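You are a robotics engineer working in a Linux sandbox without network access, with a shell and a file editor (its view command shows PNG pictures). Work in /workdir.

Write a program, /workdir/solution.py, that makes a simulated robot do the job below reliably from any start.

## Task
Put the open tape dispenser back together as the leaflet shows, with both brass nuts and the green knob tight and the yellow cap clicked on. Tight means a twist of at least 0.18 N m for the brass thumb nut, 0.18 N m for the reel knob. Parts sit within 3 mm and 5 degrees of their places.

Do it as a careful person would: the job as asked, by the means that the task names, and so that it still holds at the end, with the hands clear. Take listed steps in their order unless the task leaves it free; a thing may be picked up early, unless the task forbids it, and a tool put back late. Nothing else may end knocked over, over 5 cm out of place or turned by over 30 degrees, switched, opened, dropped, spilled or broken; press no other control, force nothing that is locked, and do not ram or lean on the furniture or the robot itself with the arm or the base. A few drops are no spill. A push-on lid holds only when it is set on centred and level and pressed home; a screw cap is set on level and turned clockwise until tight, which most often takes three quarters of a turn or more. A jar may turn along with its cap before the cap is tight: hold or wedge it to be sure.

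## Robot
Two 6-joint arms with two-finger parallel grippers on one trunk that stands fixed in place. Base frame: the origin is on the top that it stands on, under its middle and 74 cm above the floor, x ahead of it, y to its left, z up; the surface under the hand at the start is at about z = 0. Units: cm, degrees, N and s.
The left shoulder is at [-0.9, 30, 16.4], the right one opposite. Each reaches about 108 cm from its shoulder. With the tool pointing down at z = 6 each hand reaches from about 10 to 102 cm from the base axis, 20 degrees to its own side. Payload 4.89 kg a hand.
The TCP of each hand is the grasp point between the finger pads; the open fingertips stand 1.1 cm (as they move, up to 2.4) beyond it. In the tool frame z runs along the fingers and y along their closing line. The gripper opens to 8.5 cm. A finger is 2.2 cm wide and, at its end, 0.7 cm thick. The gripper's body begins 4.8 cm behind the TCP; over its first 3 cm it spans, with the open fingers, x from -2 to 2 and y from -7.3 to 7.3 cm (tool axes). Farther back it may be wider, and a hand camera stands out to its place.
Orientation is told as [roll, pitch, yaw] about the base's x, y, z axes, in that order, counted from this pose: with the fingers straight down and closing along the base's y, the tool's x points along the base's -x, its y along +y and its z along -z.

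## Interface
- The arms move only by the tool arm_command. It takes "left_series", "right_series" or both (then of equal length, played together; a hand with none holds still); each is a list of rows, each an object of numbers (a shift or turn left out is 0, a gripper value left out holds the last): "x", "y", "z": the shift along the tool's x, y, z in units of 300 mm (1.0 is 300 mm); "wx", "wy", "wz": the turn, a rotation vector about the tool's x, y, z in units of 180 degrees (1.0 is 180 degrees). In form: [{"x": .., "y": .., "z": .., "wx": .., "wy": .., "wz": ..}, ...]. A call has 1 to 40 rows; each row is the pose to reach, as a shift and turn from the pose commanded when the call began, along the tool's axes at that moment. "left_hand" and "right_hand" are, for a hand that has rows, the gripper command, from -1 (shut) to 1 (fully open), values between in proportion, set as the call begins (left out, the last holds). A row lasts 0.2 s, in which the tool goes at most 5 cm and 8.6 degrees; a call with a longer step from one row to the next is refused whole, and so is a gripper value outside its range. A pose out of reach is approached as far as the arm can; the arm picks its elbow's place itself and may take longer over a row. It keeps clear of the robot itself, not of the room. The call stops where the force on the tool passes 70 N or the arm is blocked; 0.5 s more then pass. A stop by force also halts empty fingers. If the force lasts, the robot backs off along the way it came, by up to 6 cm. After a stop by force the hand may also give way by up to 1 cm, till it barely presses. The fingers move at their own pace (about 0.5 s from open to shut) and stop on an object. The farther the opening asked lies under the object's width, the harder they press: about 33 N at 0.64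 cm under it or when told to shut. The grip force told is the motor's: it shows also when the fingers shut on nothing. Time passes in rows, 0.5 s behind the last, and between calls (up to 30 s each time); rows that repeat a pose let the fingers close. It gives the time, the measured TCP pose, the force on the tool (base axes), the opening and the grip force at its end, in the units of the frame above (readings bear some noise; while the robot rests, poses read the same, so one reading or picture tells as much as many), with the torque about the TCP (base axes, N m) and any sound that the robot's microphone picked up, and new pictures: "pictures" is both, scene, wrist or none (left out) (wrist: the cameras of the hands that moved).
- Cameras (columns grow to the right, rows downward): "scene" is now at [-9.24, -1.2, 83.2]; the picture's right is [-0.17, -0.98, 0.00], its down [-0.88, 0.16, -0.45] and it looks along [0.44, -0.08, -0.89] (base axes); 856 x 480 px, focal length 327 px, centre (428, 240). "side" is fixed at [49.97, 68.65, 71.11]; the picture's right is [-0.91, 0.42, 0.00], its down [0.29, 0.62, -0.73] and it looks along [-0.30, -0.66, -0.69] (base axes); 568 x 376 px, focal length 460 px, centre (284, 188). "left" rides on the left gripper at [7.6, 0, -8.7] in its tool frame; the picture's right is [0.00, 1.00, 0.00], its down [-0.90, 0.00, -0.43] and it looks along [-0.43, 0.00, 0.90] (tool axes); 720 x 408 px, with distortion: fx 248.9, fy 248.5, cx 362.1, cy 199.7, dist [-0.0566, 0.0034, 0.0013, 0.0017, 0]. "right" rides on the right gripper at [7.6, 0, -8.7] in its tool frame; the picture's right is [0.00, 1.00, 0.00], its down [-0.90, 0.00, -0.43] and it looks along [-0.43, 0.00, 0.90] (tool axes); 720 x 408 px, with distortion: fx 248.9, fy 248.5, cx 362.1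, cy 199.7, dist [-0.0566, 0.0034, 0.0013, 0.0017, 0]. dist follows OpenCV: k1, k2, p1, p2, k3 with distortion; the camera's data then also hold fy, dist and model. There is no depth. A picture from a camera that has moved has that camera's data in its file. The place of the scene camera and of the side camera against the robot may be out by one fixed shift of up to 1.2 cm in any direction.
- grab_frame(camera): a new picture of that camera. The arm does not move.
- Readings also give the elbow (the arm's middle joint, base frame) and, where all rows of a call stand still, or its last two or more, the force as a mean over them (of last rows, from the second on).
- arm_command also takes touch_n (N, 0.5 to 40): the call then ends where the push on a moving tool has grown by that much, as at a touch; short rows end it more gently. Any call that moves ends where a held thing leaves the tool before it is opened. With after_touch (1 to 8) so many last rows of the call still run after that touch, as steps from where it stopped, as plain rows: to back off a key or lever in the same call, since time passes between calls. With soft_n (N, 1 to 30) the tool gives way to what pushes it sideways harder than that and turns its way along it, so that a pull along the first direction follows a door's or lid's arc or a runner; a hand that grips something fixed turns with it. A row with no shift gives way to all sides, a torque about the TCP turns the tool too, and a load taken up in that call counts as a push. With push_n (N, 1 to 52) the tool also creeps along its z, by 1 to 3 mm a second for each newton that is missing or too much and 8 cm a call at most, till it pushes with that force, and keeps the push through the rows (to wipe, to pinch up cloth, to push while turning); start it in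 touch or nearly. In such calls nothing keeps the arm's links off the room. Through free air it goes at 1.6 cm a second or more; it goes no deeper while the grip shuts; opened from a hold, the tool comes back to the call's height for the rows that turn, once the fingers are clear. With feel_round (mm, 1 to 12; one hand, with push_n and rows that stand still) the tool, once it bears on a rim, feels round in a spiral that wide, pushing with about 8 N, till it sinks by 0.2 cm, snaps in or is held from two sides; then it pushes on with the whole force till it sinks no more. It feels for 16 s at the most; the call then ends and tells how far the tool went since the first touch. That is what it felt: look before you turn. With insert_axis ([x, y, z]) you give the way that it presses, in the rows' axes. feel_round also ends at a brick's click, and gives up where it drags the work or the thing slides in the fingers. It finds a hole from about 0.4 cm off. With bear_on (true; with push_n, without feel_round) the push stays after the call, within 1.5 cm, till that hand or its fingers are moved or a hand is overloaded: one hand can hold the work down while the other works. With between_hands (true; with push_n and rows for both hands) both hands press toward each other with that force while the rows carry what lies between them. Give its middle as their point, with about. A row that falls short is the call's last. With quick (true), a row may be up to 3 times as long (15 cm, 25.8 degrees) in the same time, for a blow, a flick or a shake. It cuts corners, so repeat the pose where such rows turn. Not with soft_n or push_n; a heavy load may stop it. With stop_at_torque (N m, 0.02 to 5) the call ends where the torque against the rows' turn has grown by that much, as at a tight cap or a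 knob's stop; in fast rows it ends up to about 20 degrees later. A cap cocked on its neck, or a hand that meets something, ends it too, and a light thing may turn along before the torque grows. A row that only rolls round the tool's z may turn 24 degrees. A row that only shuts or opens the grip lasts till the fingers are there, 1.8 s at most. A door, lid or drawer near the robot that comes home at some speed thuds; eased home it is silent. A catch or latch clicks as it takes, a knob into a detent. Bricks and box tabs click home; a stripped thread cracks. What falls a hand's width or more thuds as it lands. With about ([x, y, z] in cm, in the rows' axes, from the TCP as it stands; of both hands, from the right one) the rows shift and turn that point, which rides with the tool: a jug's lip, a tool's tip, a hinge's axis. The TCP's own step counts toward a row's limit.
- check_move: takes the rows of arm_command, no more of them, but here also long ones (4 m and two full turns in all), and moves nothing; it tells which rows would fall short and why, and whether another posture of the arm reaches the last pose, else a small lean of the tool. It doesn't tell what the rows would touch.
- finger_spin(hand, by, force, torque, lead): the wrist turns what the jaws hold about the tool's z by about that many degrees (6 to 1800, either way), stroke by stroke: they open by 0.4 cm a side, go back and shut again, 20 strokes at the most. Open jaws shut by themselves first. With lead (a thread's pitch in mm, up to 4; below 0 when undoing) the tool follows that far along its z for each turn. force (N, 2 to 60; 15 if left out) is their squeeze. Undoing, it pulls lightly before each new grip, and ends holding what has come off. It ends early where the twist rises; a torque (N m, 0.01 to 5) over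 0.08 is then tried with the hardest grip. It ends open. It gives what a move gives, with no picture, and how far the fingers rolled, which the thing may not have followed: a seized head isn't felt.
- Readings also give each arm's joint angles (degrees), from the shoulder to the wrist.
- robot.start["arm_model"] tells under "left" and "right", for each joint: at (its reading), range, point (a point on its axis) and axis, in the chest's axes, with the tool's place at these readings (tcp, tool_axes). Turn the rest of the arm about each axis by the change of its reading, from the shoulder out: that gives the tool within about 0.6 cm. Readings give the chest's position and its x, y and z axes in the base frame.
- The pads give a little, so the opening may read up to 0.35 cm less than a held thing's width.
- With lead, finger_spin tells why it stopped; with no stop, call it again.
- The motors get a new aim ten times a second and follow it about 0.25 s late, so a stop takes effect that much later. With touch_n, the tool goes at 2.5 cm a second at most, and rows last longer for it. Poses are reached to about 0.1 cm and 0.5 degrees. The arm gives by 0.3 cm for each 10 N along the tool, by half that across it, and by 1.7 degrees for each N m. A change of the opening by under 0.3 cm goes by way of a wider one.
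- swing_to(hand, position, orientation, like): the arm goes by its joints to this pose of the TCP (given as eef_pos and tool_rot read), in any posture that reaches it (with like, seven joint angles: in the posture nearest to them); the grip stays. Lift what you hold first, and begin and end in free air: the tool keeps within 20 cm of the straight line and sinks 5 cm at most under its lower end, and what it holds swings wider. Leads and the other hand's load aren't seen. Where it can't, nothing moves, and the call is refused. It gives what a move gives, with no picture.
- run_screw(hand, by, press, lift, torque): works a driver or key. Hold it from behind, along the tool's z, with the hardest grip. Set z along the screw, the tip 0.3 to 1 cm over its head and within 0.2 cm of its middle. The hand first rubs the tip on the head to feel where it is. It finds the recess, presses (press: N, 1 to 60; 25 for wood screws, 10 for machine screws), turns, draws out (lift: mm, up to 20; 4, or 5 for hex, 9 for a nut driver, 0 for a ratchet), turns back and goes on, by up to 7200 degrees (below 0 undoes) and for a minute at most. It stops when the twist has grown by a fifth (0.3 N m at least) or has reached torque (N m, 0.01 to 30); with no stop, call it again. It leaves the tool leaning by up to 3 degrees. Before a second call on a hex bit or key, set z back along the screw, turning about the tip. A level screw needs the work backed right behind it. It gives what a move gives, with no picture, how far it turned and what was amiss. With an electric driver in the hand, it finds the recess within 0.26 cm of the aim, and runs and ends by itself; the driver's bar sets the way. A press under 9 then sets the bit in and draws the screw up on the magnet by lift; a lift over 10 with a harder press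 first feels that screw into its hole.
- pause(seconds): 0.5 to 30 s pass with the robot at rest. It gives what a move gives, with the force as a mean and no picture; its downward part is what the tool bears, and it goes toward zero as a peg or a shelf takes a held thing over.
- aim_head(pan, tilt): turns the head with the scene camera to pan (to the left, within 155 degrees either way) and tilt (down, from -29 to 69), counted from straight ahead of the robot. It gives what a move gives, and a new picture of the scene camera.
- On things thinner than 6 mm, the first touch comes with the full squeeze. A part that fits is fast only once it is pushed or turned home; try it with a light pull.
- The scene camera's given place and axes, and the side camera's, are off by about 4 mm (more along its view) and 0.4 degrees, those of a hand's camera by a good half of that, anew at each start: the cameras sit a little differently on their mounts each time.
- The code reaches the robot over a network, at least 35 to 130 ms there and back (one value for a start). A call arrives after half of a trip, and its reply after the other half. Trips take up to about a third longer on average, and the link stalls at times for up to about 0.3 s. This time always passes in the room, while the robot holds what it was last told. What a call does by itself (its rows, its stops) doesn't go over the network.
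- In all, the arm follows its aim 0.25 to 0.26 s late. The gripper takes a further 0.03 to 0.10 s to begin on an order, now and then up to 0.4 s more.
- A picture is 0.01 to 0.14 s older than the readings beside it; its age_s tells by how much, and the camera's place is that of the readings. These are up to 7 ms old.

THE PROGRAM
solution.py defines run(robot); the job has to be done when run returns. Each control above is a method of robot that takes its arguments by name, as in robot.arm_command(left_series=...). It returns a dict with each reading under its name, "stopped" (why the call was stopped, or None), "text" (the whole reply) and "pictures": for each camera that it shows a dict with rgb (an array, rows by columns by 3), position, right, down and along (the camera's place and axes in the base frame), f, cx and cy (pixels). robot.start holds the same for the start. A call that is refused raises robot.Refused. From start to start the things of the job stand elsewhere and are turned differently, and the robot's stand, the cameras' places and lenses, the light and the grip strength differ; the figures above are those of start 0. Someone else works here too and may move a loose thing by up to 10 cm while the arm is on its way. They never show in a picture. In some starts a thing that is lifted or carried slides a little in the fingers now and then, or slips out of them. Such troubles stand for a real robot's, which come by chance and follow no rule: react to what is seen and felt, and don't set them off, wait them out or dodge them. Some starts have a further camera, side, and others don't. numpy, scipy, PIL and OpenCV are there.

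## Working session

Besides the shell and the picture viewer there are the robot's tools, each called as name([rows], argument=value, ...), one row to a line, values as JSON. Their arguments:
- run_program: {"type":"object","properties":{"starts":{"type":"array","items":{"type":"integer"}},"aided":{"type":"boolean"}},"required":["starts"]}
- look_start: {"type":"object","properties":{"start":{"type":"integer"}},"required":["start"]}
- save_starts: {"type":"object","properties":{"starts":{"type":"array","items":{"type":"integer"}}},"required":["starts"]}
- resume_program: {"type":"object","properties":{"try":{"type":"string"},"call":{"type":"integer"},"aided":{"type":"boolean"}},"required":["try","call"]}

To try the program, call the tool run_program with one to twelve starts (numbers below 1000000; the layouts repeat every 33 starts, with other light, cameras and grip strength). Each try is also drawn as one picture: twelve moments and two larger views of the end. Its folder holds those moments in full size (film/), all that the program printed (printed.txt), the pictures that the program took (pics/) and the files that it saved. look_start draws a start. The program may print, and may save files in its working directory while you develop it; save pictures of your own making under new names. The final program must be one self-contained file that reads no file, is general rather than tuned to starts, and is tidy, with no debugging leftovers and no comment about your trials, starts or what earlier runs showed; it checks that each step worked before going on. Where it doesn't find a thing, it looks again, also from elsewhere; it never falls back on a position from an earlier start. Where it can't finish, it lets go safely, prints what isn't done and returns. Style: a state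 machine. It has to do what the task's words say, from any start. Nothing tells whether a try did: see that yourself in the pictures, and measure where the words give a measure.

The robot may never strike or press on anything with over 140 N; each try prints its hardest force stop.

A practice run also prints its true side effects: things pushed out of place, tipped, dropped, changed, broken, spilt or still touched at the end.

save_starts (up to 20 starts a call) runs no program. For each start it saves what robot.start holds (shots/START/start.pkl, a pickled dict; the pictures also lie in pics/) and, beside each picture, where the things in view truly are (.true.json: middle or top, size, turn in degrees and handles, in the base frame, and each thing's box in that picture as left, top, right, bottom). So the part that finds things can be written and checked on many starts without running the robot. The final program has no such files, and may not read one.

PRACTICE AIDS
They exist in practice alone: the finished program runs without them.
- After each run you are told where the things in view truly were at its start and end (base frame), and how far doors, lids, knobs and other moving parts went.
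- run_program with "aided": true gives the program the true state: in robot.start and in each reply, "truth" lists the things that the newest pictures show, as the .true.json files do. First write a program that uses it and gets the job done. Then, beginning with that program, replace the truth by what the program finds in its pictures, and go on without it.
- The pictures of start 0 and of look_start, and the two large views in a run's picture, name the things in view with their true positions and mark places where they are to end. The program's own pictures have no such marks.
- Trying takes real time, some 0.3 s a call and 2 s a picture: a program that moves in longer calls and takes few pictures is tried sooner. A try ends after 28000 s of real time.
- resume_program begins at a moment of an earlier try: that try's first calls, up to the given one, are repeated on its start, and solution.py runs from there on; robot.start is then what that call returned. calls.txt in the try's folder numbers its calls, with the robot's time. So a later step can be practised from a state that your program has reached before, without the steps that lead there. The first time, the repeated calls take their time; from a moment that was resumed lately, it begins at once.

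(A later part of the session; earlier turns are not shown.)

View /workdir/pics/leaf2.png

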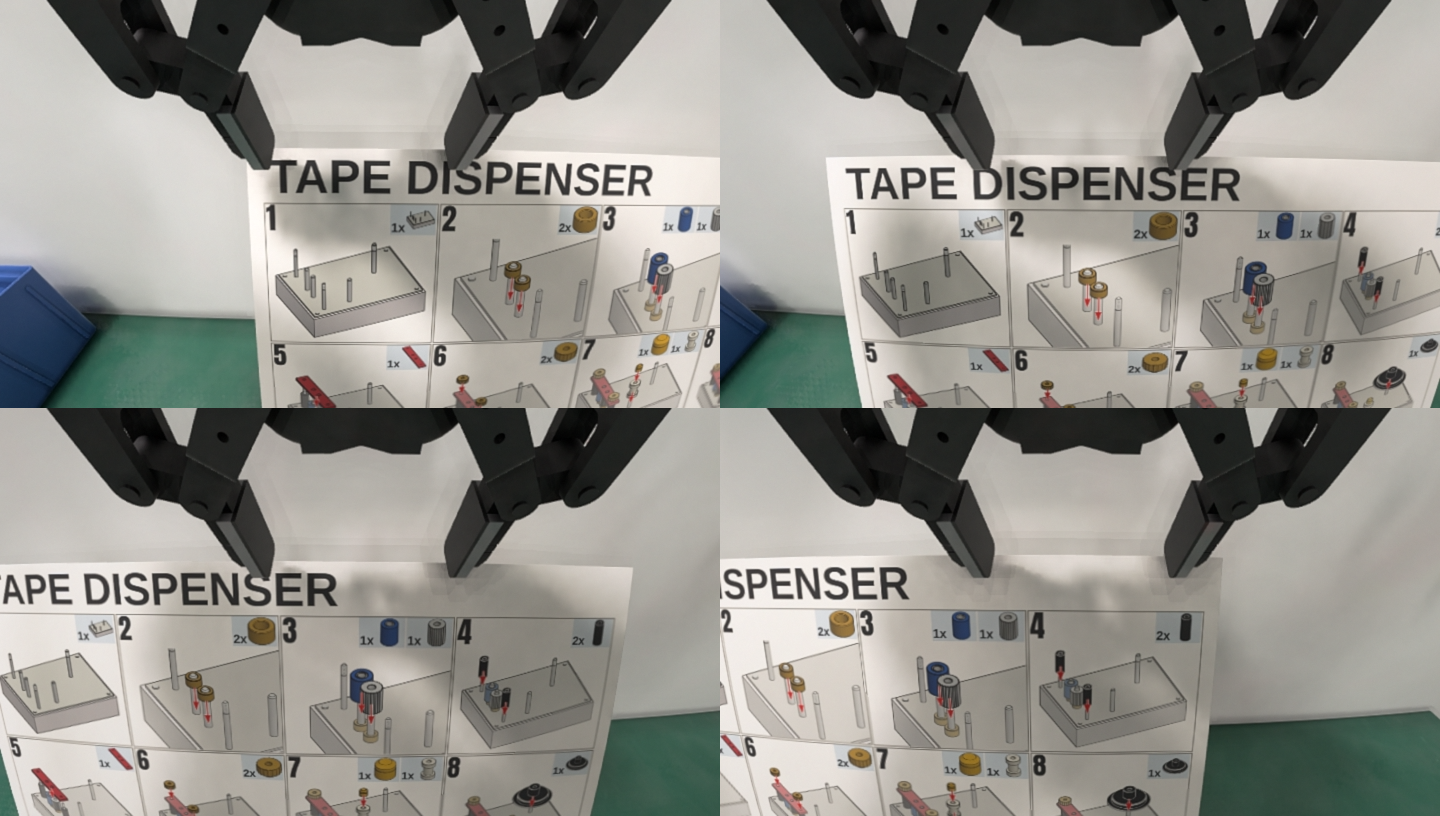

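View /workdir/pics/leaf1.png

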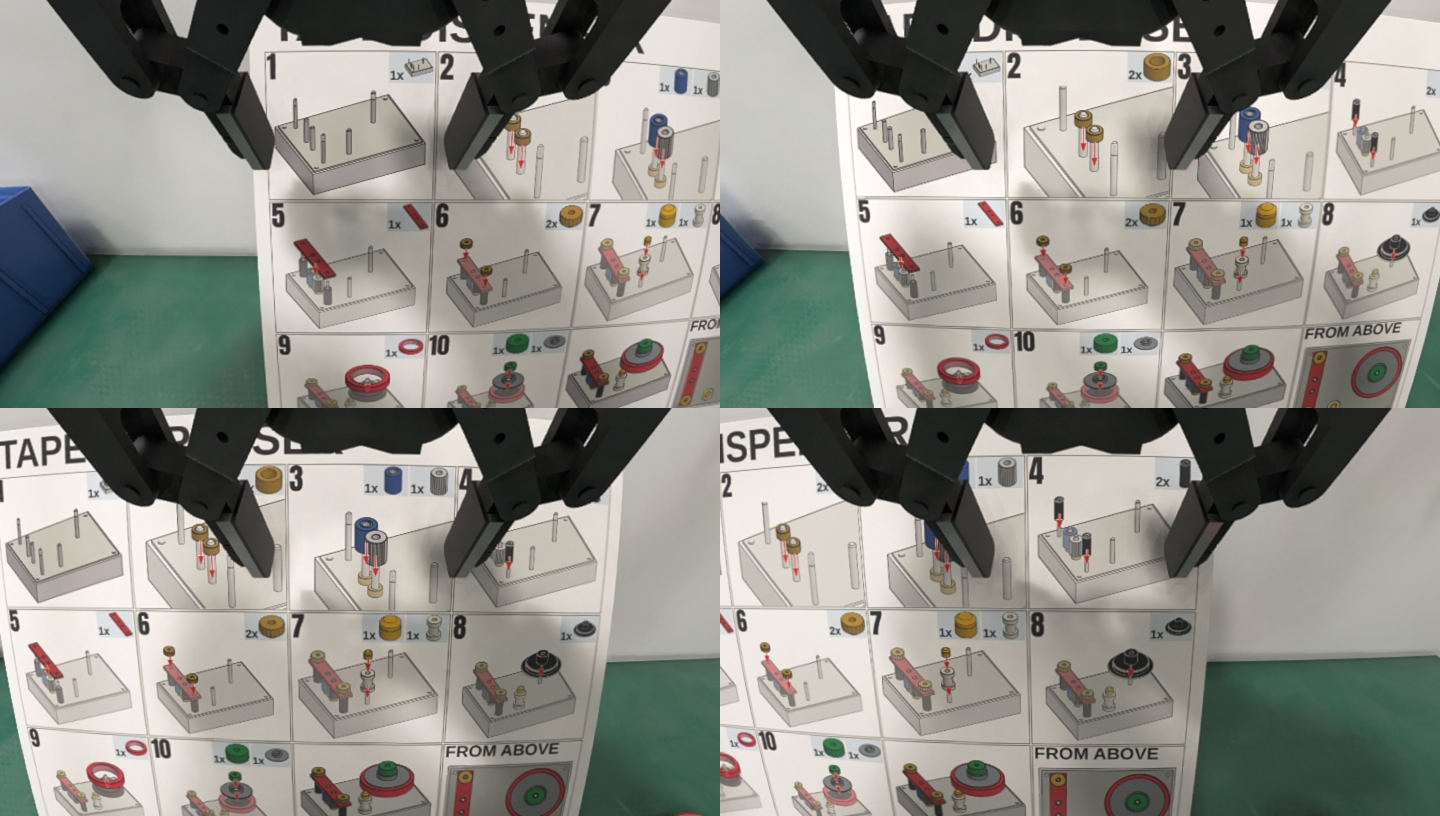

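View /workdir/pics/leaf0.png

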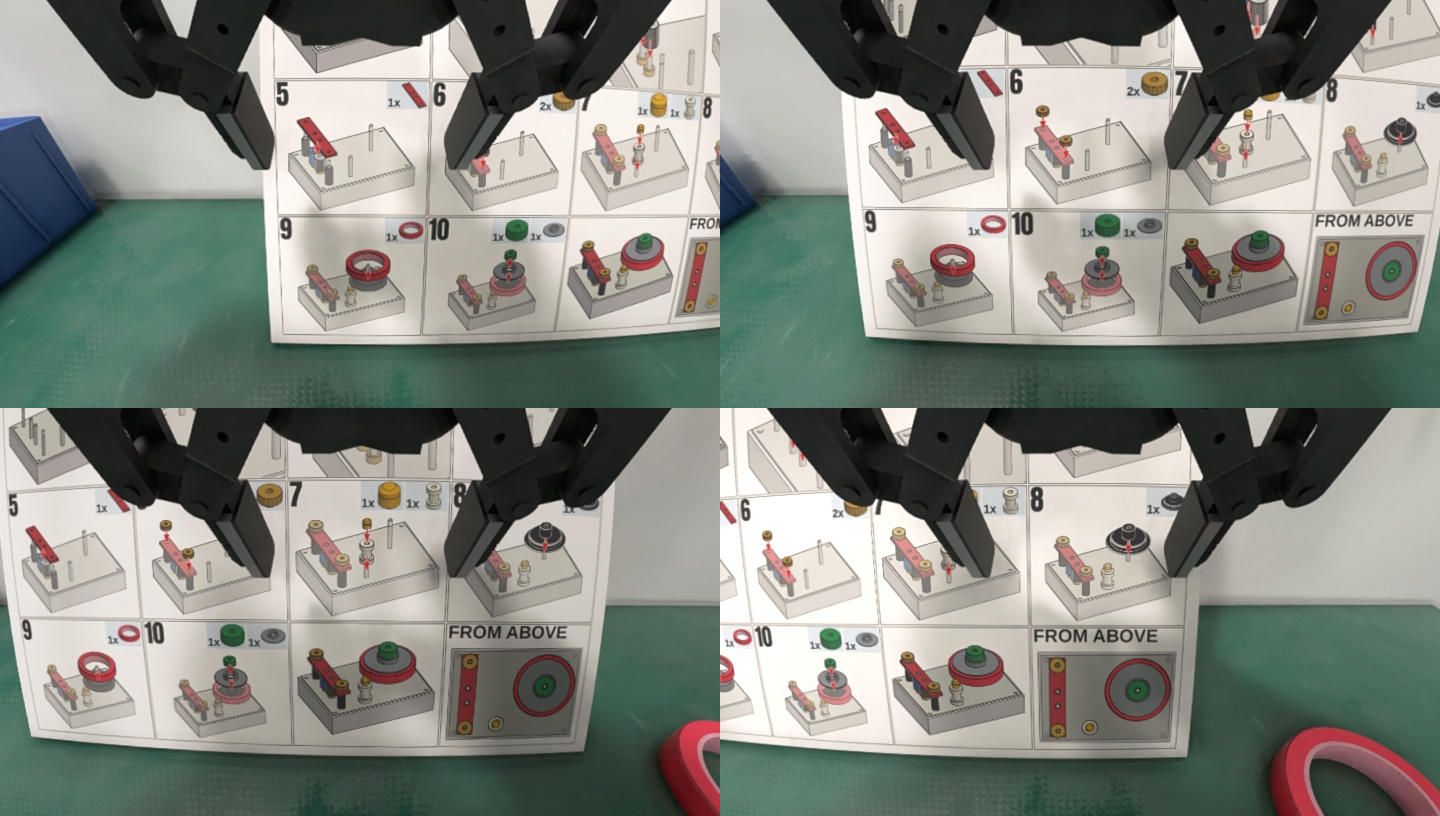

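```bash
cd /workdir/dev; cat > base.py <<'E'
import numpy as np, cv2, pickle, json, time
from PIL import Image
from scipy.spatial.transform import Rotation as Rot
np.set_printoptions(suppress=True,precision=3,linewidth=200)
R0=np.diag([-1.,1,-1])
def rpy2R(r): return Rot.from_euler('xyz',r,degrees=True).as_matrix()@R0
def R2rpy(R): return Rot.from_matrix(R@R0).as_euler('xyz',degrees=True)
CAM=np.array([7.6,0,-8.7])
class Bot:
    def __init__(s,robot):
        s.r=robot; s.last=robot.start; s.n=0; s.log=[]
        s.cmd={h:s.pose(h) for h in ('left','right')}
    def pose(s,h): return np.array(s.last[h+'_eef_pos'],float),rpy2R(s.last[h+'_tool_rot'])
    def rows(s,h,p,R,step=4.5,ang=8.0,nmin=1):
        p0,Ra=s.cmd[h]
        d=Ra.T@(np.array(p,float)-p0); w=Rot.from_matrix(Ra.T@R).as_rotvec()*180/np.pi
        n=int(max(nmin,np.ceil(np.linalg.norm(d)/step),np.ceil(np.linalg.norm(w)/ang)))
        return [dict(x=d[0]*k/n/30,y=d[1]*k/n/30,z=d[2]*k/n/30,wx=w[0]*k/n/180,wy=w[1]*k/n/180,wz=w[2]*k/n/180) for k in range(1,n+1)]
    def show(s,h,tag=''):
        q,Q=s.pose(h); p,R=s.cmd[h]
        print(h,tag,'cmd',np.round(p,2),'err',q-p,np.round(Rot.from_matrix(Q@R.T).as_rotvec()*57.3,2),'F',s.last[h+'_force'],s.last[h+'_ft_torque'],'w',s.last[h+'_gripper_width'],s.last[h+'_grip_force'],'j',s.last[h+'_joint angles'],s.last['stopped'],'t',s.last['time'])
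    def go(s,h,p,R=None,grip=None,pic=None,step=4.5,hold=0,nmin=1,**kw):
        if R is None: R=s.cmd[h][1]
        rows=s.rows(h,p,R,step,nmin=nmin)
        rows+=[rows[-1]]*hold
        a={h+'_series':rows[:40]}
        if grip is not None: a[h+'_hand']=grip
        if pic: a['pictures']=pic
        s.last=s.r.arm_command(**a,**kw)
        e=rows[:40][-1]; p0,Ra=s.cmd[h]
        s.cmd[h]=(p0+Ra@np.array([e['x'],e['y'],e['z']])*30,Ra@Rot.from_rotvec(np.array([e['wx'],e['wy'],e['wz']])*np.pi).as_matrix())
        if len(rows)>40 and not s.last['stopped']: return s.go(h,p,R,grip,pic,step,**kw)
        s.show(h,'go')
        if s.last['stopped'] or 'push_n' in kw: s.cmd[h]=s.pose(h); print(s.last['text'].split('\n')[0:3], s.last['text'].split('\n')[-2:])
        return s.last
    def snap(s,h,name):
        r=s.r.grab_frame(camera=h)
        p=r['pictures'][h]
        pickle.dump({k:v for k,v in r.items() if k!='pictures'}|{'pic':p,'state':{k:v for k,v in s.last.items() if k!='pictures'}},open(name+'.pkl','wb'))
        Image.fromarray(p['rgb']).save(name+'.png')
        return r
    def look(s,h,target,dist,yaw=0,pitch=0,name=None,off=(0,0)):
        R=rpy2R([0,pitch,yaw])
        al=R@np.array([-0.43,0,0.903]); dn=R@np.array([-0.903,0,-0.43]); rt=R[:,1]
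        cam=np.array(target)-al*dist+dn*off[1]+rt*off[0]
        s.go(h,cam-R@CAM,R,hold=1)
        if name: return s.snap(h,name)
E
cat > t2.py <<'E'
def run(robot):
    b=Bot(robot)
    h='left'
    b.go(h,[40,0,28],rpy2R([0,0,0]))
    b.last=robot.pause(seconds=1); b.show(h,'pause')
    b.last=robot.pause(seconds=1); b.show(h,'pause')
    for d in ([0.05,0,0],[0.05,0,0],[0.05,0,0],[-0.05,0,0],[-0.05,0,0],[0,0.05,0],[0,0.05,0],[0,-0.05,0],[0,0,0.05],[0,0,-.05],[0,0,-.05]):
        b.go(h,b.cmd[h][0]+d)
    b.look(h,[34,-14.5,6],25,name='case_a',off=(0,3))
    b.look(h,[34,-10,7],17,name='case_b',off=(0,2))
    b.look(h,[34,-10,7],20,yaw=-90,name='case_c',off=(0,2))
    b.look(h,[34,-10,7],20,yaw=-90,pitch=-30,name='case_d',off=(0,2))
    b.look(h,[35,12,1],25,name='tray_a',off=(0,3))
    b.look(h,[40.7,12,2],16,name='tray_b',off=(0,2))
    b.look(h,[30,10.6,2],15,name='tray_c',off=(0,2))
    b.look(h,[38,12,2],19,pitch=-30,name='tray_d',off=(0,2))
    b.go(h,[40,0,20],rpy2R([0,0,0]))
    b.look(h,[46,-2,2],15,name='feed',off=(0,2))
    b.go(h,[40,0,20],rpy2R([0,0,0]))
    b.look(h,[17,-4,2],16,yaw=-90,name='near',off=(0,2))
    b.go(h,[40,30,25],rpy2R([0,0,0]))
    h='right'
    b.look(h,[33,-49,1],17,name='flange',off=(0,2))
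    b.look(h,[33,-49,1],17,pitch=-30,name='flange2',off=(0,2))
    b.look(h,[50,-46,1],17,name='roll',off=(0,2))
    b.look(h,[40,-37,1],13.5,name='cap',off=(0,2))
    b.go(h,[40,-37,20],rpy2R([0,0,0]))
    b.look(h,[16,-26,3],17,yaw=90,name='hub',off=(0,2))
    b.look(h,[12,-12,1],15,yaw=90,name='nuts',off=(0,2))
    b.go(h,[30,-20,20],rpy2R([0,0,90]))
    b.look(h,[16,-26,3],19,yaw=180,pitch=-25,name='hub2',off=(0,2))
    b.look(h,[22,-43,1],15,yaw=180,name='knob',off=(0,2))
E
cat base.py t2.py > ../solution.py
```

```text
(no output)
```

run_program(starts=[0], aided=true)

```text
start 0: the program ran to its end; ended at 63 s after 55 calls; force stops 0; side effects: none; picture: runs/004_start0/film.png
truly, at the start (base frame, cm): open dispenser case middle [34.0, -14.5, 5.6], turned -93.0 degrees; brass bush middle [30.1, 10.6, 1.3], turned -6.0 degrees; pillar sleeve middle [45.8, 30.3, 2.0], turned 55.0 degrees; brass bush middle [15.2, 23.9, 0.5], turned -153.0 degrees; pillar sleeve middle [14.9, 0.2, 2.0], turned 136.0 degrees; ribbed feed roller middle [45.3, 1.8, 1.2], turned 90.0 degrees; rubber pinch roller middle [20.5, -5.8, 1.5], turned -11.0 degrees; bridge bar middle [40.7, 12.0, 2.3], turned 0.0 degrees; guide spool middle [47.5, -6.1, 2.0], turned -128.0 degrees; reel hub middle [15.6, -26.4, 2.3], turned -110.0 degrees; small tape roll middle [50.3, -46.7, 1.0], turned 9.0 degrees; reel flange middle [33.0, -49.1, 0.8], turned -124.0 degrees; brass thumb nut middle [10.5, -9.6, 0.8], turned -176.0 degrees; brass thumb nut middle [12.2, -14.4, 0.8], turned -52.0 degrees; shaft cap middle [40.1, -37.2, 0.7], turned 19.0 degrees; reel knob middle [22.0, -42.9, 0.8], turned -119.0 degrees
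truly, at the end (base frame, cm): open dispenser case middle [34.0, -14.5, 5.6], turned -93.0 degrees; brass bush middle [30.1, 10.6, 1.3], turned -6.0 degrees; pillar sleeve middle [45.8, 30.3, 2.0], turned 55.0 degrees; brass bush middle [15.2, 23.9, 0.5], turned -153.0 degrees; pillar sleeve middle [14.9, 0.2, 2.0], turned 136.0 degrees; ribbed feed roller middle [45.3, 1.8, 1.2], turned 90.0 degrees; rubber pinch roller middle [17.6, 1.3, 1.5], turned 20.0 degrees; bridge bar middle [40.7, 12.0, 2.3], turned 0.0 degrees; guide spool middle [47.5, -6.1, 2.0], turned -128.0 degrees; reel hub middle [15.6, -26.4, 2.3], turned -110.0 degrees; small tape roll middle [42.2, -37.7, 1.0], turned 7.0 degrees; reel flange middle [33.0, -49.1, 0.8], turned -124.0 degrees; brass thumb nut middle [10.5, -9.6, 0.8], turned -176.0 degrees; brass thumb nut middle [12.2, -14.4, 0.8], turned -52.0 degrees; shaft cap middle [36.8, -35.0, 0.7], turned 55.0 degrees; reel knob middle [22.0, -42.9, 0.8], turned -119.0 degrees
 -0.02, -0.03] w 8.52 0.2 j [61.5, 10.9, 0.0, 119.5, 130.5, 90.1, -28.8] None t 39.1
left go cmd [40. 30. 25.] err [-0.08  0.06 -0.2 ] [-0.4 -0.   0.2] F [-0.5, 1.3, 0.9] [-0.01, 0.08, 0.04] w 8.52 0.1 j [-2.7, -21.0, 0.0, 121.4, 100.4, 89.6, -2.6] None t 42.5
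right go cmd [ 35.1  -49.     8.51] err [ 0.024 -0.04  -0.001] [ 0.  -0.1  0. ] F [-0.1, -0.7, 0.5] [-0.01, 0.01, -0.01] w 8.52 0.1 j [-40.2, -19.9, 0.0, 147.1, 127.2, 90.0, -40.2] None t 44.7
right go cmd [ 31.06 -49.     8.55] err [ 2.     0.04  -0.063] [ 0.08 14.6   0.14] F [0.0, -0.5, 0.6] [0.0, -0.02, 0.01] w 8.52 0.1 j [-56.7, -39.6, 0.0, 158.3, 127.1, 77.2, -55.8] None t 46.3
right go cmd [ 52.1  -46.     8.51] err [ 1.134 -0.15  -5.151] [-0.09 14.6  -0.09] F [0.5, 0.6, -1.0] [0.01, -0.03, 0.06] w 8.52 0.0 j [-18.9, 19.2, 0.0, 115.1, 120.5, 94.8, -18.3] None t 48.5
right go cmd [ 43.6  -37.     5.35] err [ 0.929 -0.19  -2.34 ] [-1.37 13.8  -0.03] F [2.5, -2.6, 15.7] [-0.62, -0.16, 0.05] w 8.67 3.0 j [-10.6, 9.6, 0.0, 129.3, 125.5, 93.8, -10.1] None t 50.2
right go cmd [ 40. -37.  20.] err [  4.25   0.01 -14.83] [-0.58 14.2  -0.03] F [-0.8, 0.4, 0.1] [-0.02, 0.0, 0.01] w 8.53 0.0 j [-10.7, 6.6, 0.0, 128.1, 120.9, 93.2, -10.3] stopped in row 3 (right hand): the held thing left the tool; the commanded pose is now the measured one t 51.6
['time: 51.6', 'left_eef_pos: [39.89, 30.04, 24.76]', 'left_tool_rot: [-0.1, -0.1, 0.1]'] ['head pan, tilt: [-10.1, 63.3]', 'stopped in row 3 (right hand): the held thing left the tool; the commanded pose is now the measured one']
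right go cmd [ 16.   -23.9   10.51] err [ 1.37  -0.646 -0.351] [-0.38  0.41 -4.3 ] F [0.0, 0.2, -0.1] [0.0, 0.01, 0.01] w 8.53 0.0 j [17.2, -47.9, 0.0, 153.4, 104.9, 90.2, -68.5] None t 54.7
right go cmd [12.   -9.04  6.71] err [ 2.43  -0.596 -0.315] [-0.58  0.52 -4.4 ] F [0.7, 0.0, 0.2] [0.04, 0.02, -0.01] w 8.53 0.0 j [51.7, -9.3, 0.0, 144.1, 133.9, 89.9, -33.9] None t 56.6
right go cmd [ 30. -20.  20.] err [ 1.59 -1.63 -0.37] [-0.37  0.72 -4.4 ] F [1.0, -0.4, -0.1] [-0.01, 0.01, -0.01] w 8.53 0.0 j [14.5, -24.1, 0.0, 130.8, 105.9, 90.1, -71.2] None t 58.8
right go cmd [ 18.82 -26.    11.97] err [ 1.103 -0.83  -0.226] [-0.35  0.41 -4.23] F [-0.4, -0.4, -0.5] [-0.01, 0.02, 0.02] w 8.53 0.0 j [2.7, -27.8, 0.0, 142.1, 89.0, 87.4, -173.6] None t 62.0
right go cmd [ 19.04 -43.     6.71] err [ 0.786 15.     4.585] [ 0.34 23.61 -4.31] F [-0.4, 0.3, -0.7] [0.01, -0.01, 0.0] w 8.53 0.1 j [0.2, -30.5, 0.0, 143.9, 89.8, 88.7, -175.7] None t 63.2
```

```bash
cd /workdir; cut -c1-220 runs/004_start0/printed.txt | head -32; cat > dev/mont.py <<'E'
import sys
from PIL import Image, ImageDraw
out=sys.argv[1]; cols=int(sys.argv[2]); fs=sys.argv[3:]
ims=[Image.open(f).convert('RGB') for f in fs]
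w=max(i.width for i in ims);h=max(i.height for i in ims)
W=Image.new('RGB',(w*cols,h*((len(ims)+cols-1)//cols)))
for k,(i,f) in enumerate(zip(ims,fs)):
    ImageDraw.Draw(i).text((3,3),f.split('/')[-1],fill=(255,255,0))
    W.paste(i,((k%cols)*w,(k//cols)*h))
W.save(out)
E
cd runs/004_start0; python3 ../../dev/mont.py ../../pics/a.png 2 case_?.png tray_?.png; python3 ../../dev/mont.py ../../pics/b.png 2 feed.png near.png flange.png flange2.png roll.png hub.png nuts.png hub2.png
```

```text
left go cmd [40.  0. 28.] err [-0.02 -0.08 -0.21] [-0.1 -0.2  0.1] F [0.5, -0.8, 0.6] [-0.01, -0.03, 0.0] w 8.52 0.1 j [36.8, 5.0, 0.0, 94.9, 100.2, 90.1, 36.8] None t 1.4
left pause cmd [40.  0. 28.] err [ 0.  -0.1 -0.2] [0. 0. 0.] F [-0.8, -0.4, 0.1] [0.05, 0.0, -0.05] w 8.52 0.0 j [36.7, 5.2, 0.0, 94.7, 99.9, 90.0, 36.8] None t 3.0
left pause cmd [40.  0. 28.] err [ 0.   -0.09 -0.2 ] [0. 0. 0.] F [-1.1, 0.6, 0.8] [-0.02, 0.02, -0.05] w 8.52 0.1 j [36.7, 5.2, 0.0, 94.7, 99.9, 90.0, 36.8] None t 4.7
left go cmd [40.05  0.   28.  ] err [-0.03 -0.1  -0.08] [0. 0. 0.] F [0.2, -0.6, -0.1] [0.02, -0.03, -0.04] w 8.52 0.0 j [36.7, 5.1, 0.0, 94.6, 99.7, 90.0, 36.8] None t 5.5
left go cmd [40.1  0.  28. ] err [-0.08 -0.11 -0.1 ] [0. 0. 0.] F [-0.6, 0.0, -0.3] [0.03, 0.04, -0.01] w 8.52 0.1 j [36.7, 5.1, 0.0, 94.6, 99.8, 90.0, 36.8] None t 6.2
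left go cmd [40.15  0.   28.  ] err [-0.04 -0.14 -0.01] [0. 0. 0.] F [-0.4, 0.5, 0.3] [0.0, -0.01, -0.02] w 8.52 0.0 j [36.7, 5.2, 0.0, 94.4, 99.6, 90.0, 36.7] None t 7.1
left go cmd [40.1  0.  28. ] err [-0.1  -0.01  0.  ] [0. 0. 0.] F [-0.1, -0.3, -0.6] [-0.04, 0.03, 0.02] w 8.52 0.1 j [36.6, 5.0, 0.0, 94.6, 99.7, 90.0, 36.7] None t 7.9
left go cmd [40.05  0.   28.  ] err [-0.04 -0.01 -0.01] [0. 0. 0.] F [-0.1, 0.0, -0.5] [-0.02, -0.02, -0.04] w 8.52 0.3 j [36.6, 5.0, 0.0, 94.6, 99.6, 90.0, 36.7] None t 8.7
left go cmd [40.05  0.05 28.  ] err [-0.04 -0.06  0.  ] [0. 0. 0.] F [0.3, 0.2, -0.3] [0.02, 0.01, 0.02] w 8.52 0.1 j [36.6, 5.0, 0.0, 94.6, 99.6, 90.0, 36.7] None t 9.5
left go cmd [40.05  0.1  28.  ] err [ 0.   -0.03 -0.01] [0. 0. 0.] F [0.0, -0.4, 0.6] [0.04, -0.01, -0.05] w 8.52 0.0 j [36.5, 4.9, 0.0, 94.7, 99.7, 90.0, 36.6] None t 10.3
left go cmd [40.05  0.05 28.  ] err [ 0.01  0.02 -0.01] [0. 0. 0.] F [0.3, 0.0, -0.1] [0.05, 0.01, -0.01] w 8.52 0.1 j [36.5, 4.9, 0.0, 94.7, 99.6, 90.0, 36.6] None t 11.1
left go cmd [40.05  0.05 28.05] err [-0.02 -0.05  0.03] [0. 0. 0.] F [-1.1, 0.3, 0.0] [0.04, 0.02, -0.03] w 8.52 0.0 j [36.6, 5.0, 0.0, 94.5, 99.5, 90.0, 36.7] None t 11.9
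left go cmd [40.05  0.05 28.  ] err [ 0.    0.03 -0.02] [0. 0. 0.] F [0.8, 0.2, 0.3] [-0.03, -0.02, 0.0] w 8.52 0.0 j [36.5, 4.9, 0.0, 94.7, 99.7, 90.0, 36.6] None t 12.7
left go cmd [40.05  0.05 27.95] err [ 0.   -0.01  0.04] [0.  0.  0.1] F [-1.4, -0.5, 0.6] [0.04, 0.0, -0.01] w 8.52 0.1 j [36.6, 5.0, 0.0, 94.7, 99.7, 90.0, 36.6] None t 13.5
left go cmd [ 33.56 -14.5   21.16] err [-0.059  0.2   -0.165] [0.1 0.  0. ] F [0.1, 0.0, -0.1] [-0.01, 0.02, -0.01] w 8.52 0.0 j [51.6, 18.8, 0.0, 88.1, 106.9, 90.1, 51.7] None t 15.1
left go cmd [ 36.1  -10.    14.51] err [-0.076  0.02  -0.101] [0. 0. 0.] F [-0.5, 0.0, -0.3] [-0.01, -0.02, 0.0] w 8.52 0.0 j [47.1, 18.8, 0.0, 98.6, 117.4, 90.0, 47.1] None t 16.6
left go cmd [ 34.   -10.81  17.22] err [ 0.01  -0.024 -0.01 ] [ 0.  -0.1  0.1] F [-0.4, -0.4, -0.3] [0.01, -0.03, 0.0] w 8.52 0.1 j [49.1, 16.9, 0.0, 96.6, 113.5, 90.1, -40.8] None t 20.2
left go cmd [34.   -5.59 16.25] err [ 0.13  -0.112  0.026] [-0.2  -0.09  0.05] F [0.7, 0.1, 0.3] [0.01, 0.04, 0.03] w 8.52 0.0 j [34.5, 4.5, 0.0, 124.6, 147.4, 65.5, -51.5] None t 22.1
left go cmd [34.56 12.   16.16] err [-0.069 -0.     0.035] [ 0.   0.1 -0. ] F [0.1, 0.0, -0.3] [0.02, 0.0, -0.01] w 8.52 0.0 j [27.6, -7.5, 0.0, 125.0, 117.4, 90.0, 27.6] None t 25.6
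left go cmd [43.23 12.    8.61] err [-0.196 -0.09  -0.018] [ 0.   0.2 -0. ] F [0.5, -0.4, -0.7] [0.0, -0.02, 0.02] w 8.52 0.2 j [22.8, 8.4, 0.0, 122.4, 130.6, 90.0, 22.8] None t 27.3
left go cmd [32.96 10.6   7.71] err [-0.176 -0.21   0.095] [0.1 0.  0. ] F [0.2, -0.3, -0.1] [0.04, -0.02, 0.02] w 8.52 0.1 j [30.9, 0.9, 0.0, 132.4, 133.2, 90.0, 30.9] None t 29.0
left go cmd [34.41 12.   10.69] err [-0.092 -0.01   0.043] [ 0.09  0.2  -0.05] F [0.5, -0.5, -0.3] [0.02, 0.02, 0.01] w 8.52 0.2 j [38.4, -1.8, 0.0, 144.7, 167.0, 108.0, 34.4] None t 30.9
left go cmd [40. -0. 20.] err [ 0.09 -0.07  0.09] [-0.  -0.   0.2] F [-1.3, -0.6, -0.3] [0.01, -0.02, -0.01] w 8.52 0.1 j [36.7, 8.0, 0.0, 103.2, 111.2, 90.0, 36.9] None t 32.6
left go cmd [48.96 -2.    7.7 ] err [-0.046  0.25  -0.105] [-0.1  0.2  0.2] F [0.1, -0.1, -0.6] [-0.04, 0.0, 0.01] w 8.52 0.0 j [32.8, 25.2, 0.0, 100.7, 125.8, 89.8, 33.1] None t 34.2
left go cmd [40.  0. 20.] err [-0.12  0.09 -0.15] [-0.2 -0.   0.2] F [1.0, 0.4, 0.4] [-0.02, 0.04, 0.01] w 8.52 0.1 j [36.6, 7.8, 0.0, 104.0, 111.9, 89.9, 36.8] None t 35.9
left go cmd [17.   -6.53  8.61] err [ 0.13   0.046 -0.068] [-0.  -0.1 -0.2] F [0.2, 0.3, 0.0] [-0.02, -0.02, -0.03] w 8.52 0.2 j [61.5, 10.9, 0.0, 119.5, 130.5, 90.1, -28.8] None t 39.1
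left go cmd [40. 30. 25.] err [-0.08  0.06 -0.2 ] [-0.4 -0.   0.2] F [-0.5, 1.3, 0.9] [-0.01, 0.08, 0.04] w 8.52 0.1 j [-2.7, -21.0, 0.0, 121.4, 100.4, 89.6, -2.6] None t 42.5
right go cmd [ 35.1  -49.     8.51] err [ 0.024 -0.04  -0.001] [ 0.  -0.1  0. ] F [-0.1, -0.7, 0.5] [-0.01, 0.01, -0.01] w 8.52 0.1 j [-40.2, -19.9, 0.0, 147.1, 127.2, 90.0, -40.2] None t 44.7
right go cmd [ 31.06 -49.     8.55] err [ 2.     0.04  -0.063] [ 0.08 14.6   0.14] F [0.0, -0.5, 0.6] [0.0, -0.02, 0.01] w 8.52 0.1 j [-56.7, -39.6, 0.0, 158.3, 127.1, 77.2, -55.8] None t 46.3
right go cmd [ 52.1  -46.     8.51] err [ 1.134 -0.15  -5.151] [-0.09 14.6  -0.09] F [0.5, 0.6, -1.0] [0.01, -0.03, 0.06] w 8.52 0.0 j [-18.9, 19.2, 0.0, 115.1, 120.5, 94.8, -18.3] None t 48.5
right go cmd [ 43.6  -37.     5.35] err [ 0.929 -0.19  -2.34 ] [-1.37 13.8  -0.03] F [2.5, -2.6, 15.7] [-0.62, -0.16, 0.05] w 8.67 3.0 j [-10.6, 9.6, 0.0, 129.3, 125.5, 93.8, -10.1] None t 50.2
right go cmd [ 40. -37.  20.] err [  4.25   0.01 -14.83] [-0.58 14.2  -0.03] F [-0.8, 0.4, 0.1] [-0.02, 0.0, 0.01] w 8.53 0.0 j [-10.7, 6.6, 0.0, 128.1, 120.9, 93.2, -10.3] stopped in row 3 (right hand): the held thing l
```

View /workdir/pics/a.png

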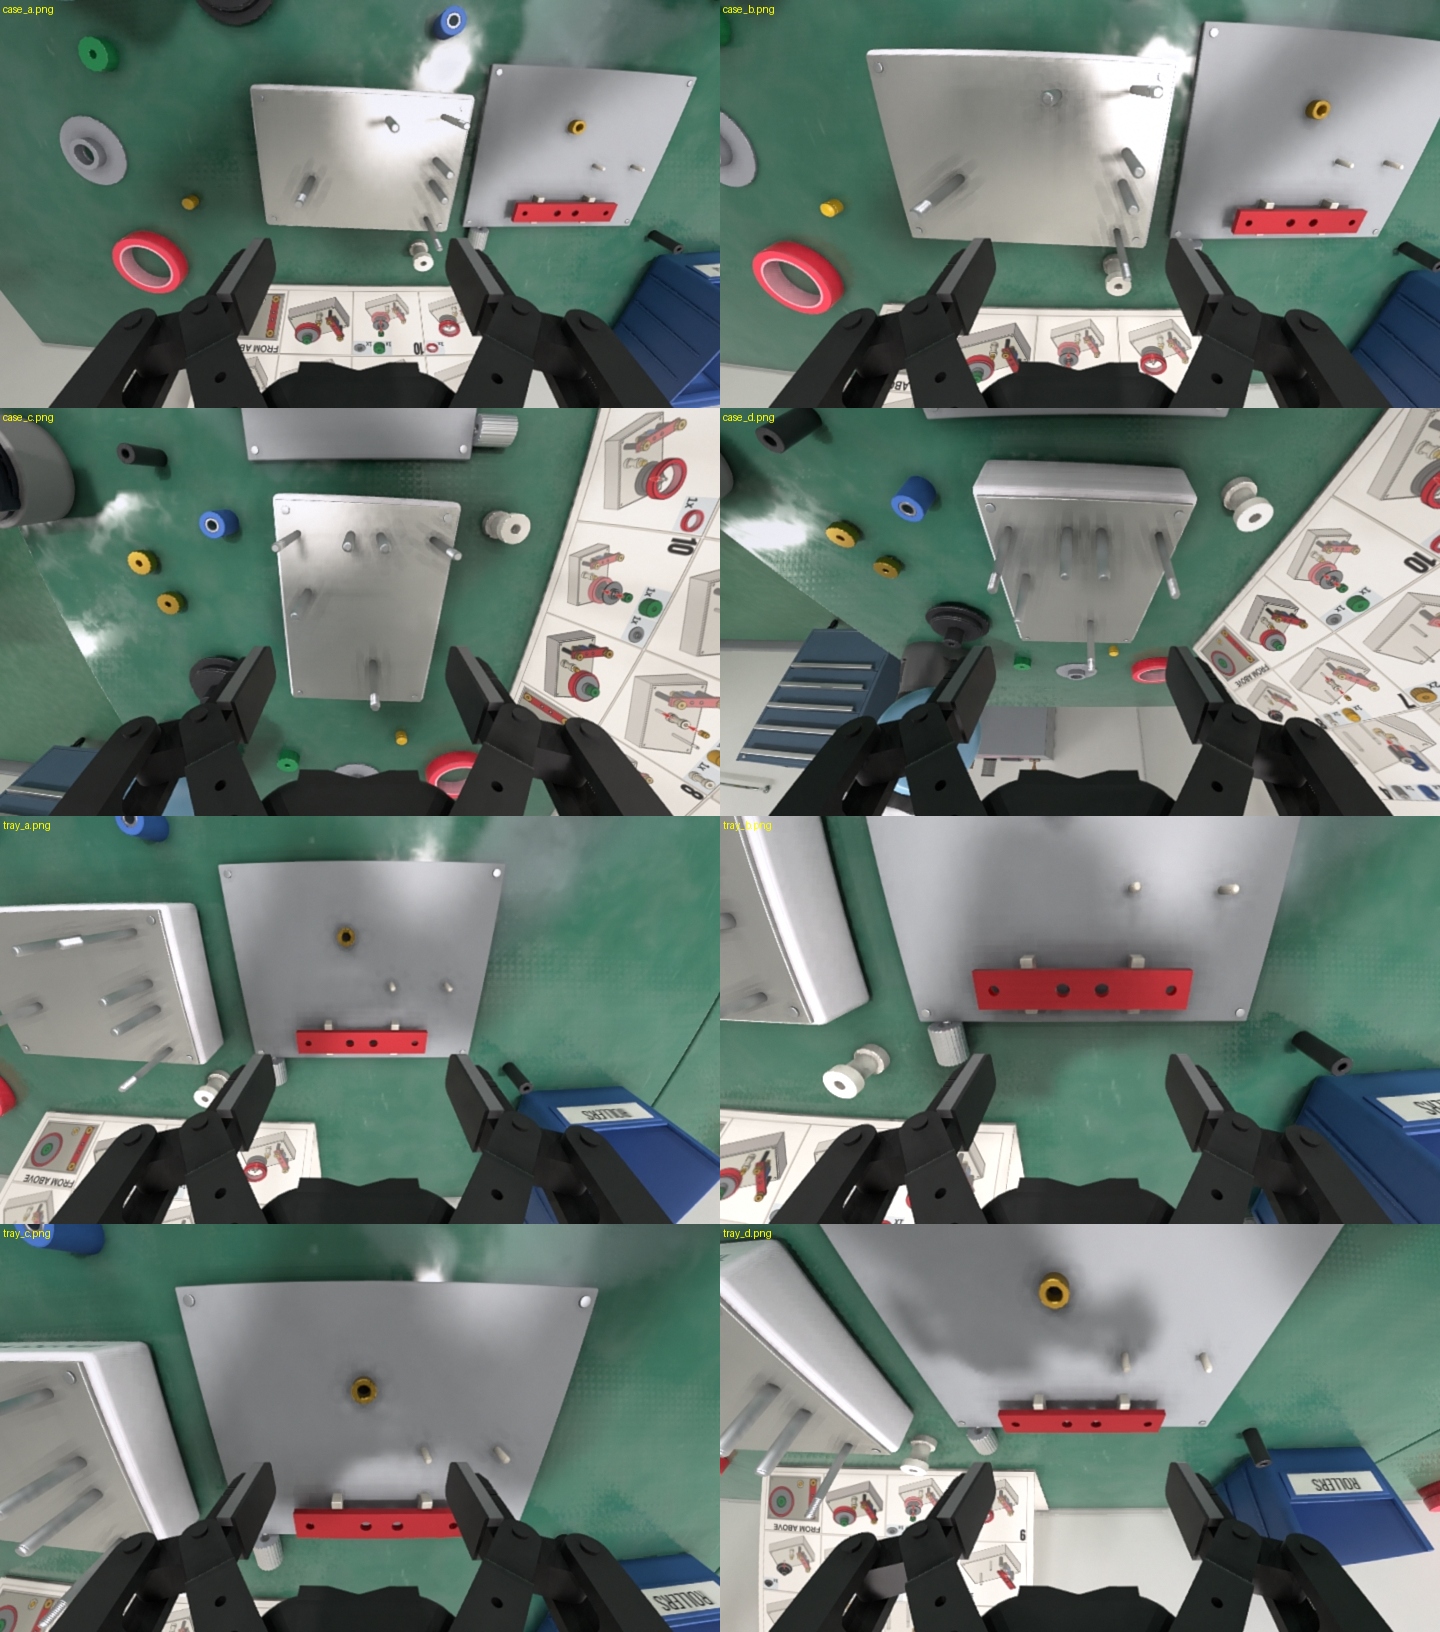

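View /workdir/pics/b.png

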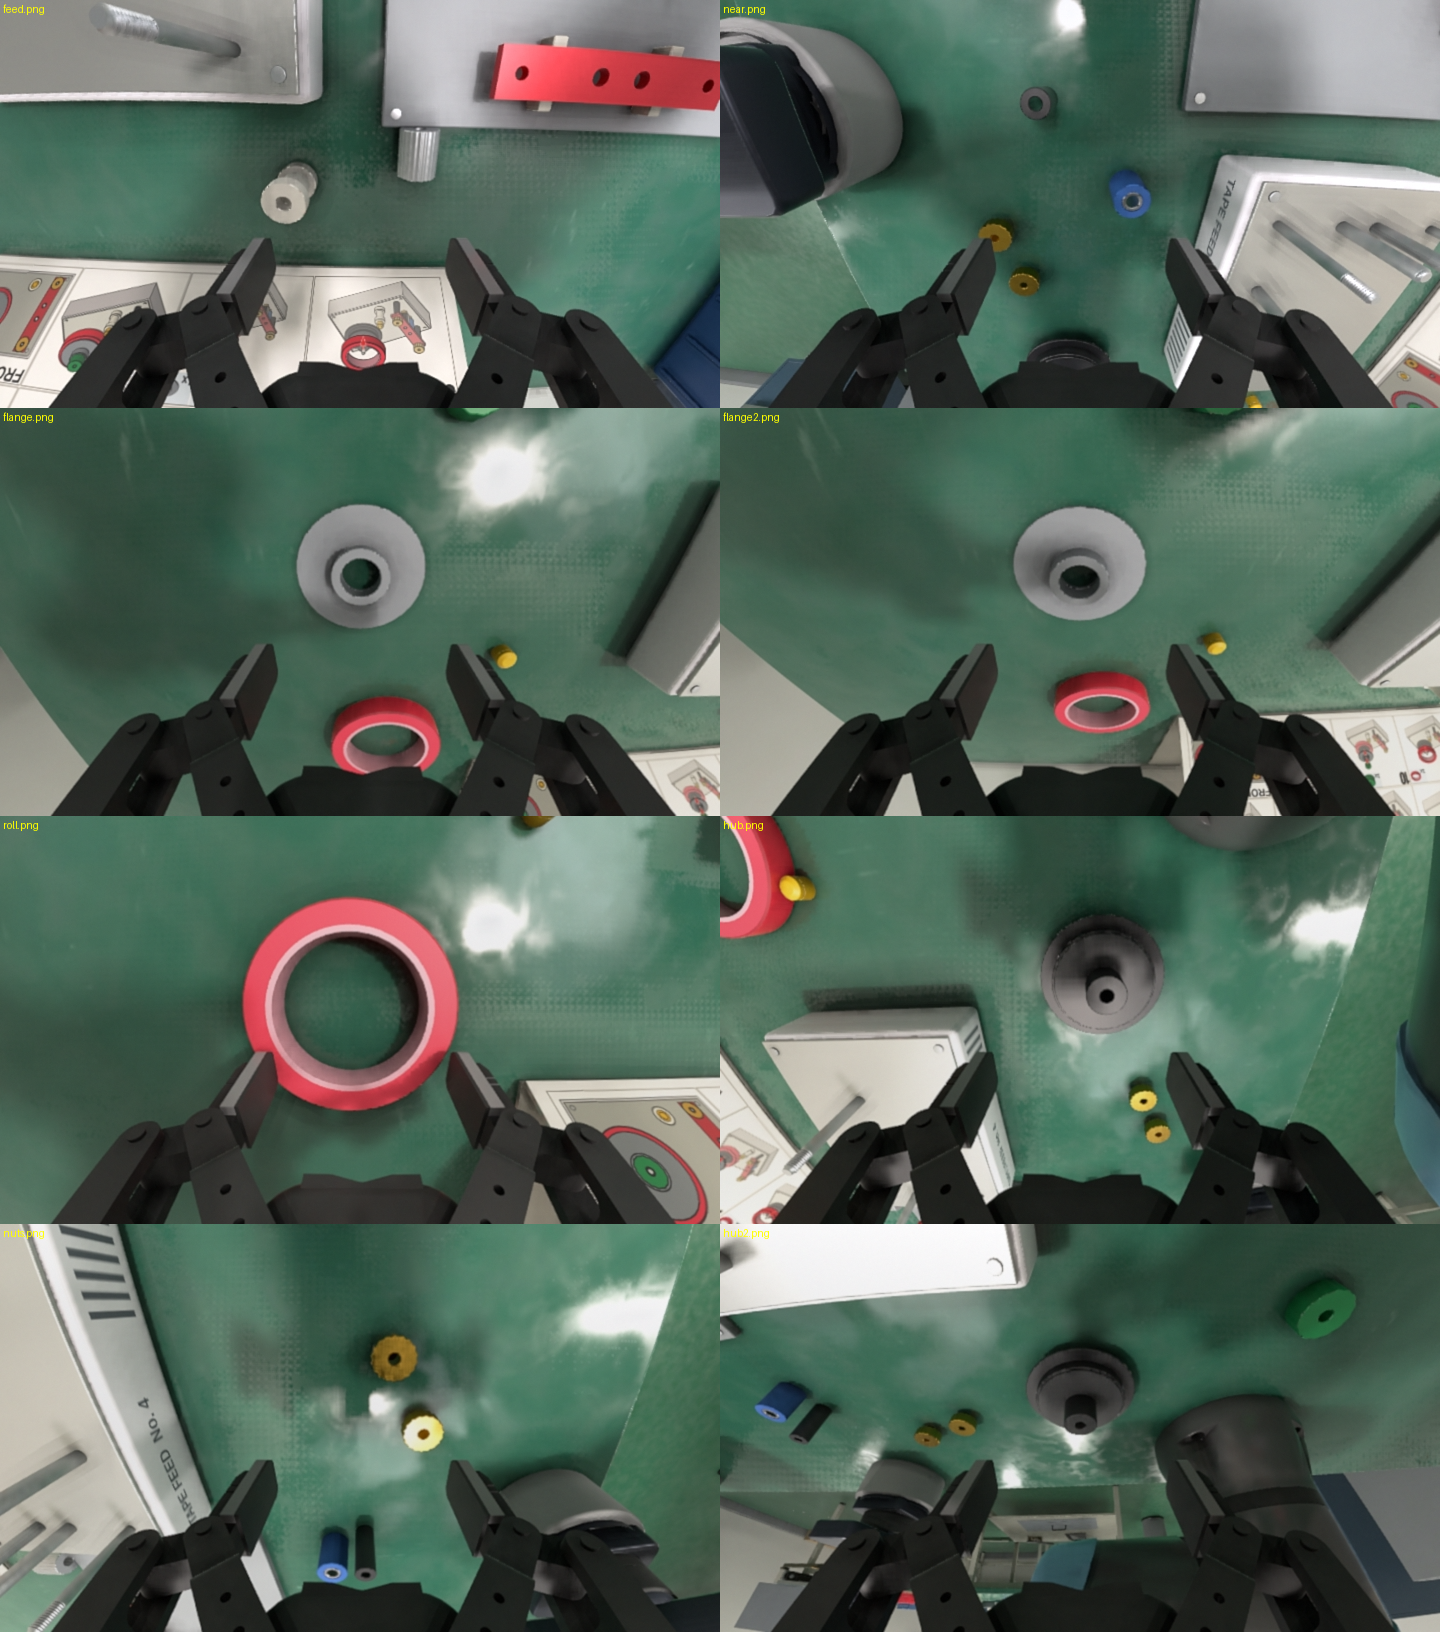

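```bash
cd /workdir/dev; cat > t3.py <<'E'
def run(robot):
    b=Bot(robot)
    t0=time.time()
    h='left'
    rng=np.random.default_rng(0)
    R=rpy2R([0,0,0])
    for k in range(4):
        p=np.array([38,-5,22])+rng.uniform(-8,8,3)*[1,1,.3]
        b.go(h,p,R,hold=k*2)
        for i in range(4): b.go(h,p,R)
        print('descend')
        for i in range(3): b.go(h,b.cmd[h][0]-[0,0,0.6],R,nmin=3)
        print('time',time.time()-t0)
    b.go(h,[40,20,25],R)
    h='right'
    b.go(h,[35,-49,15],R)
    rows=b.rows(h,[15,-45,12],R)
    r=robot.check_move(right_series=rows); print(r)
    b.go(h,[15,-45,12],R); print(b.last['text']); print([k for k in b.last])
    b.cmd[h]=b.pose(h)
    b.go(h,[40,-30,25],R)
    for p in ([5,0,15],[0,12,10],[10,30,10],[40,15,25],[40,-30,-5]):
        r=robot.check_move(right_series=b.rows(h,p,R)); print(p,r['text'])
    b.go(h,[40,-20,25],rpy2R([90,0,0]))
    b.snap('right','r_sees_l')
    b.go('left',[40,10,25],rpy2R([0,0,90]),grip=-0.5)
    b.snap('right','r_sees_l2')
    b.snap('side','side')
    print('time',time.time()-t0)
E
cat base.py t3.py > ../solution.py
```

```text
(no output)
```

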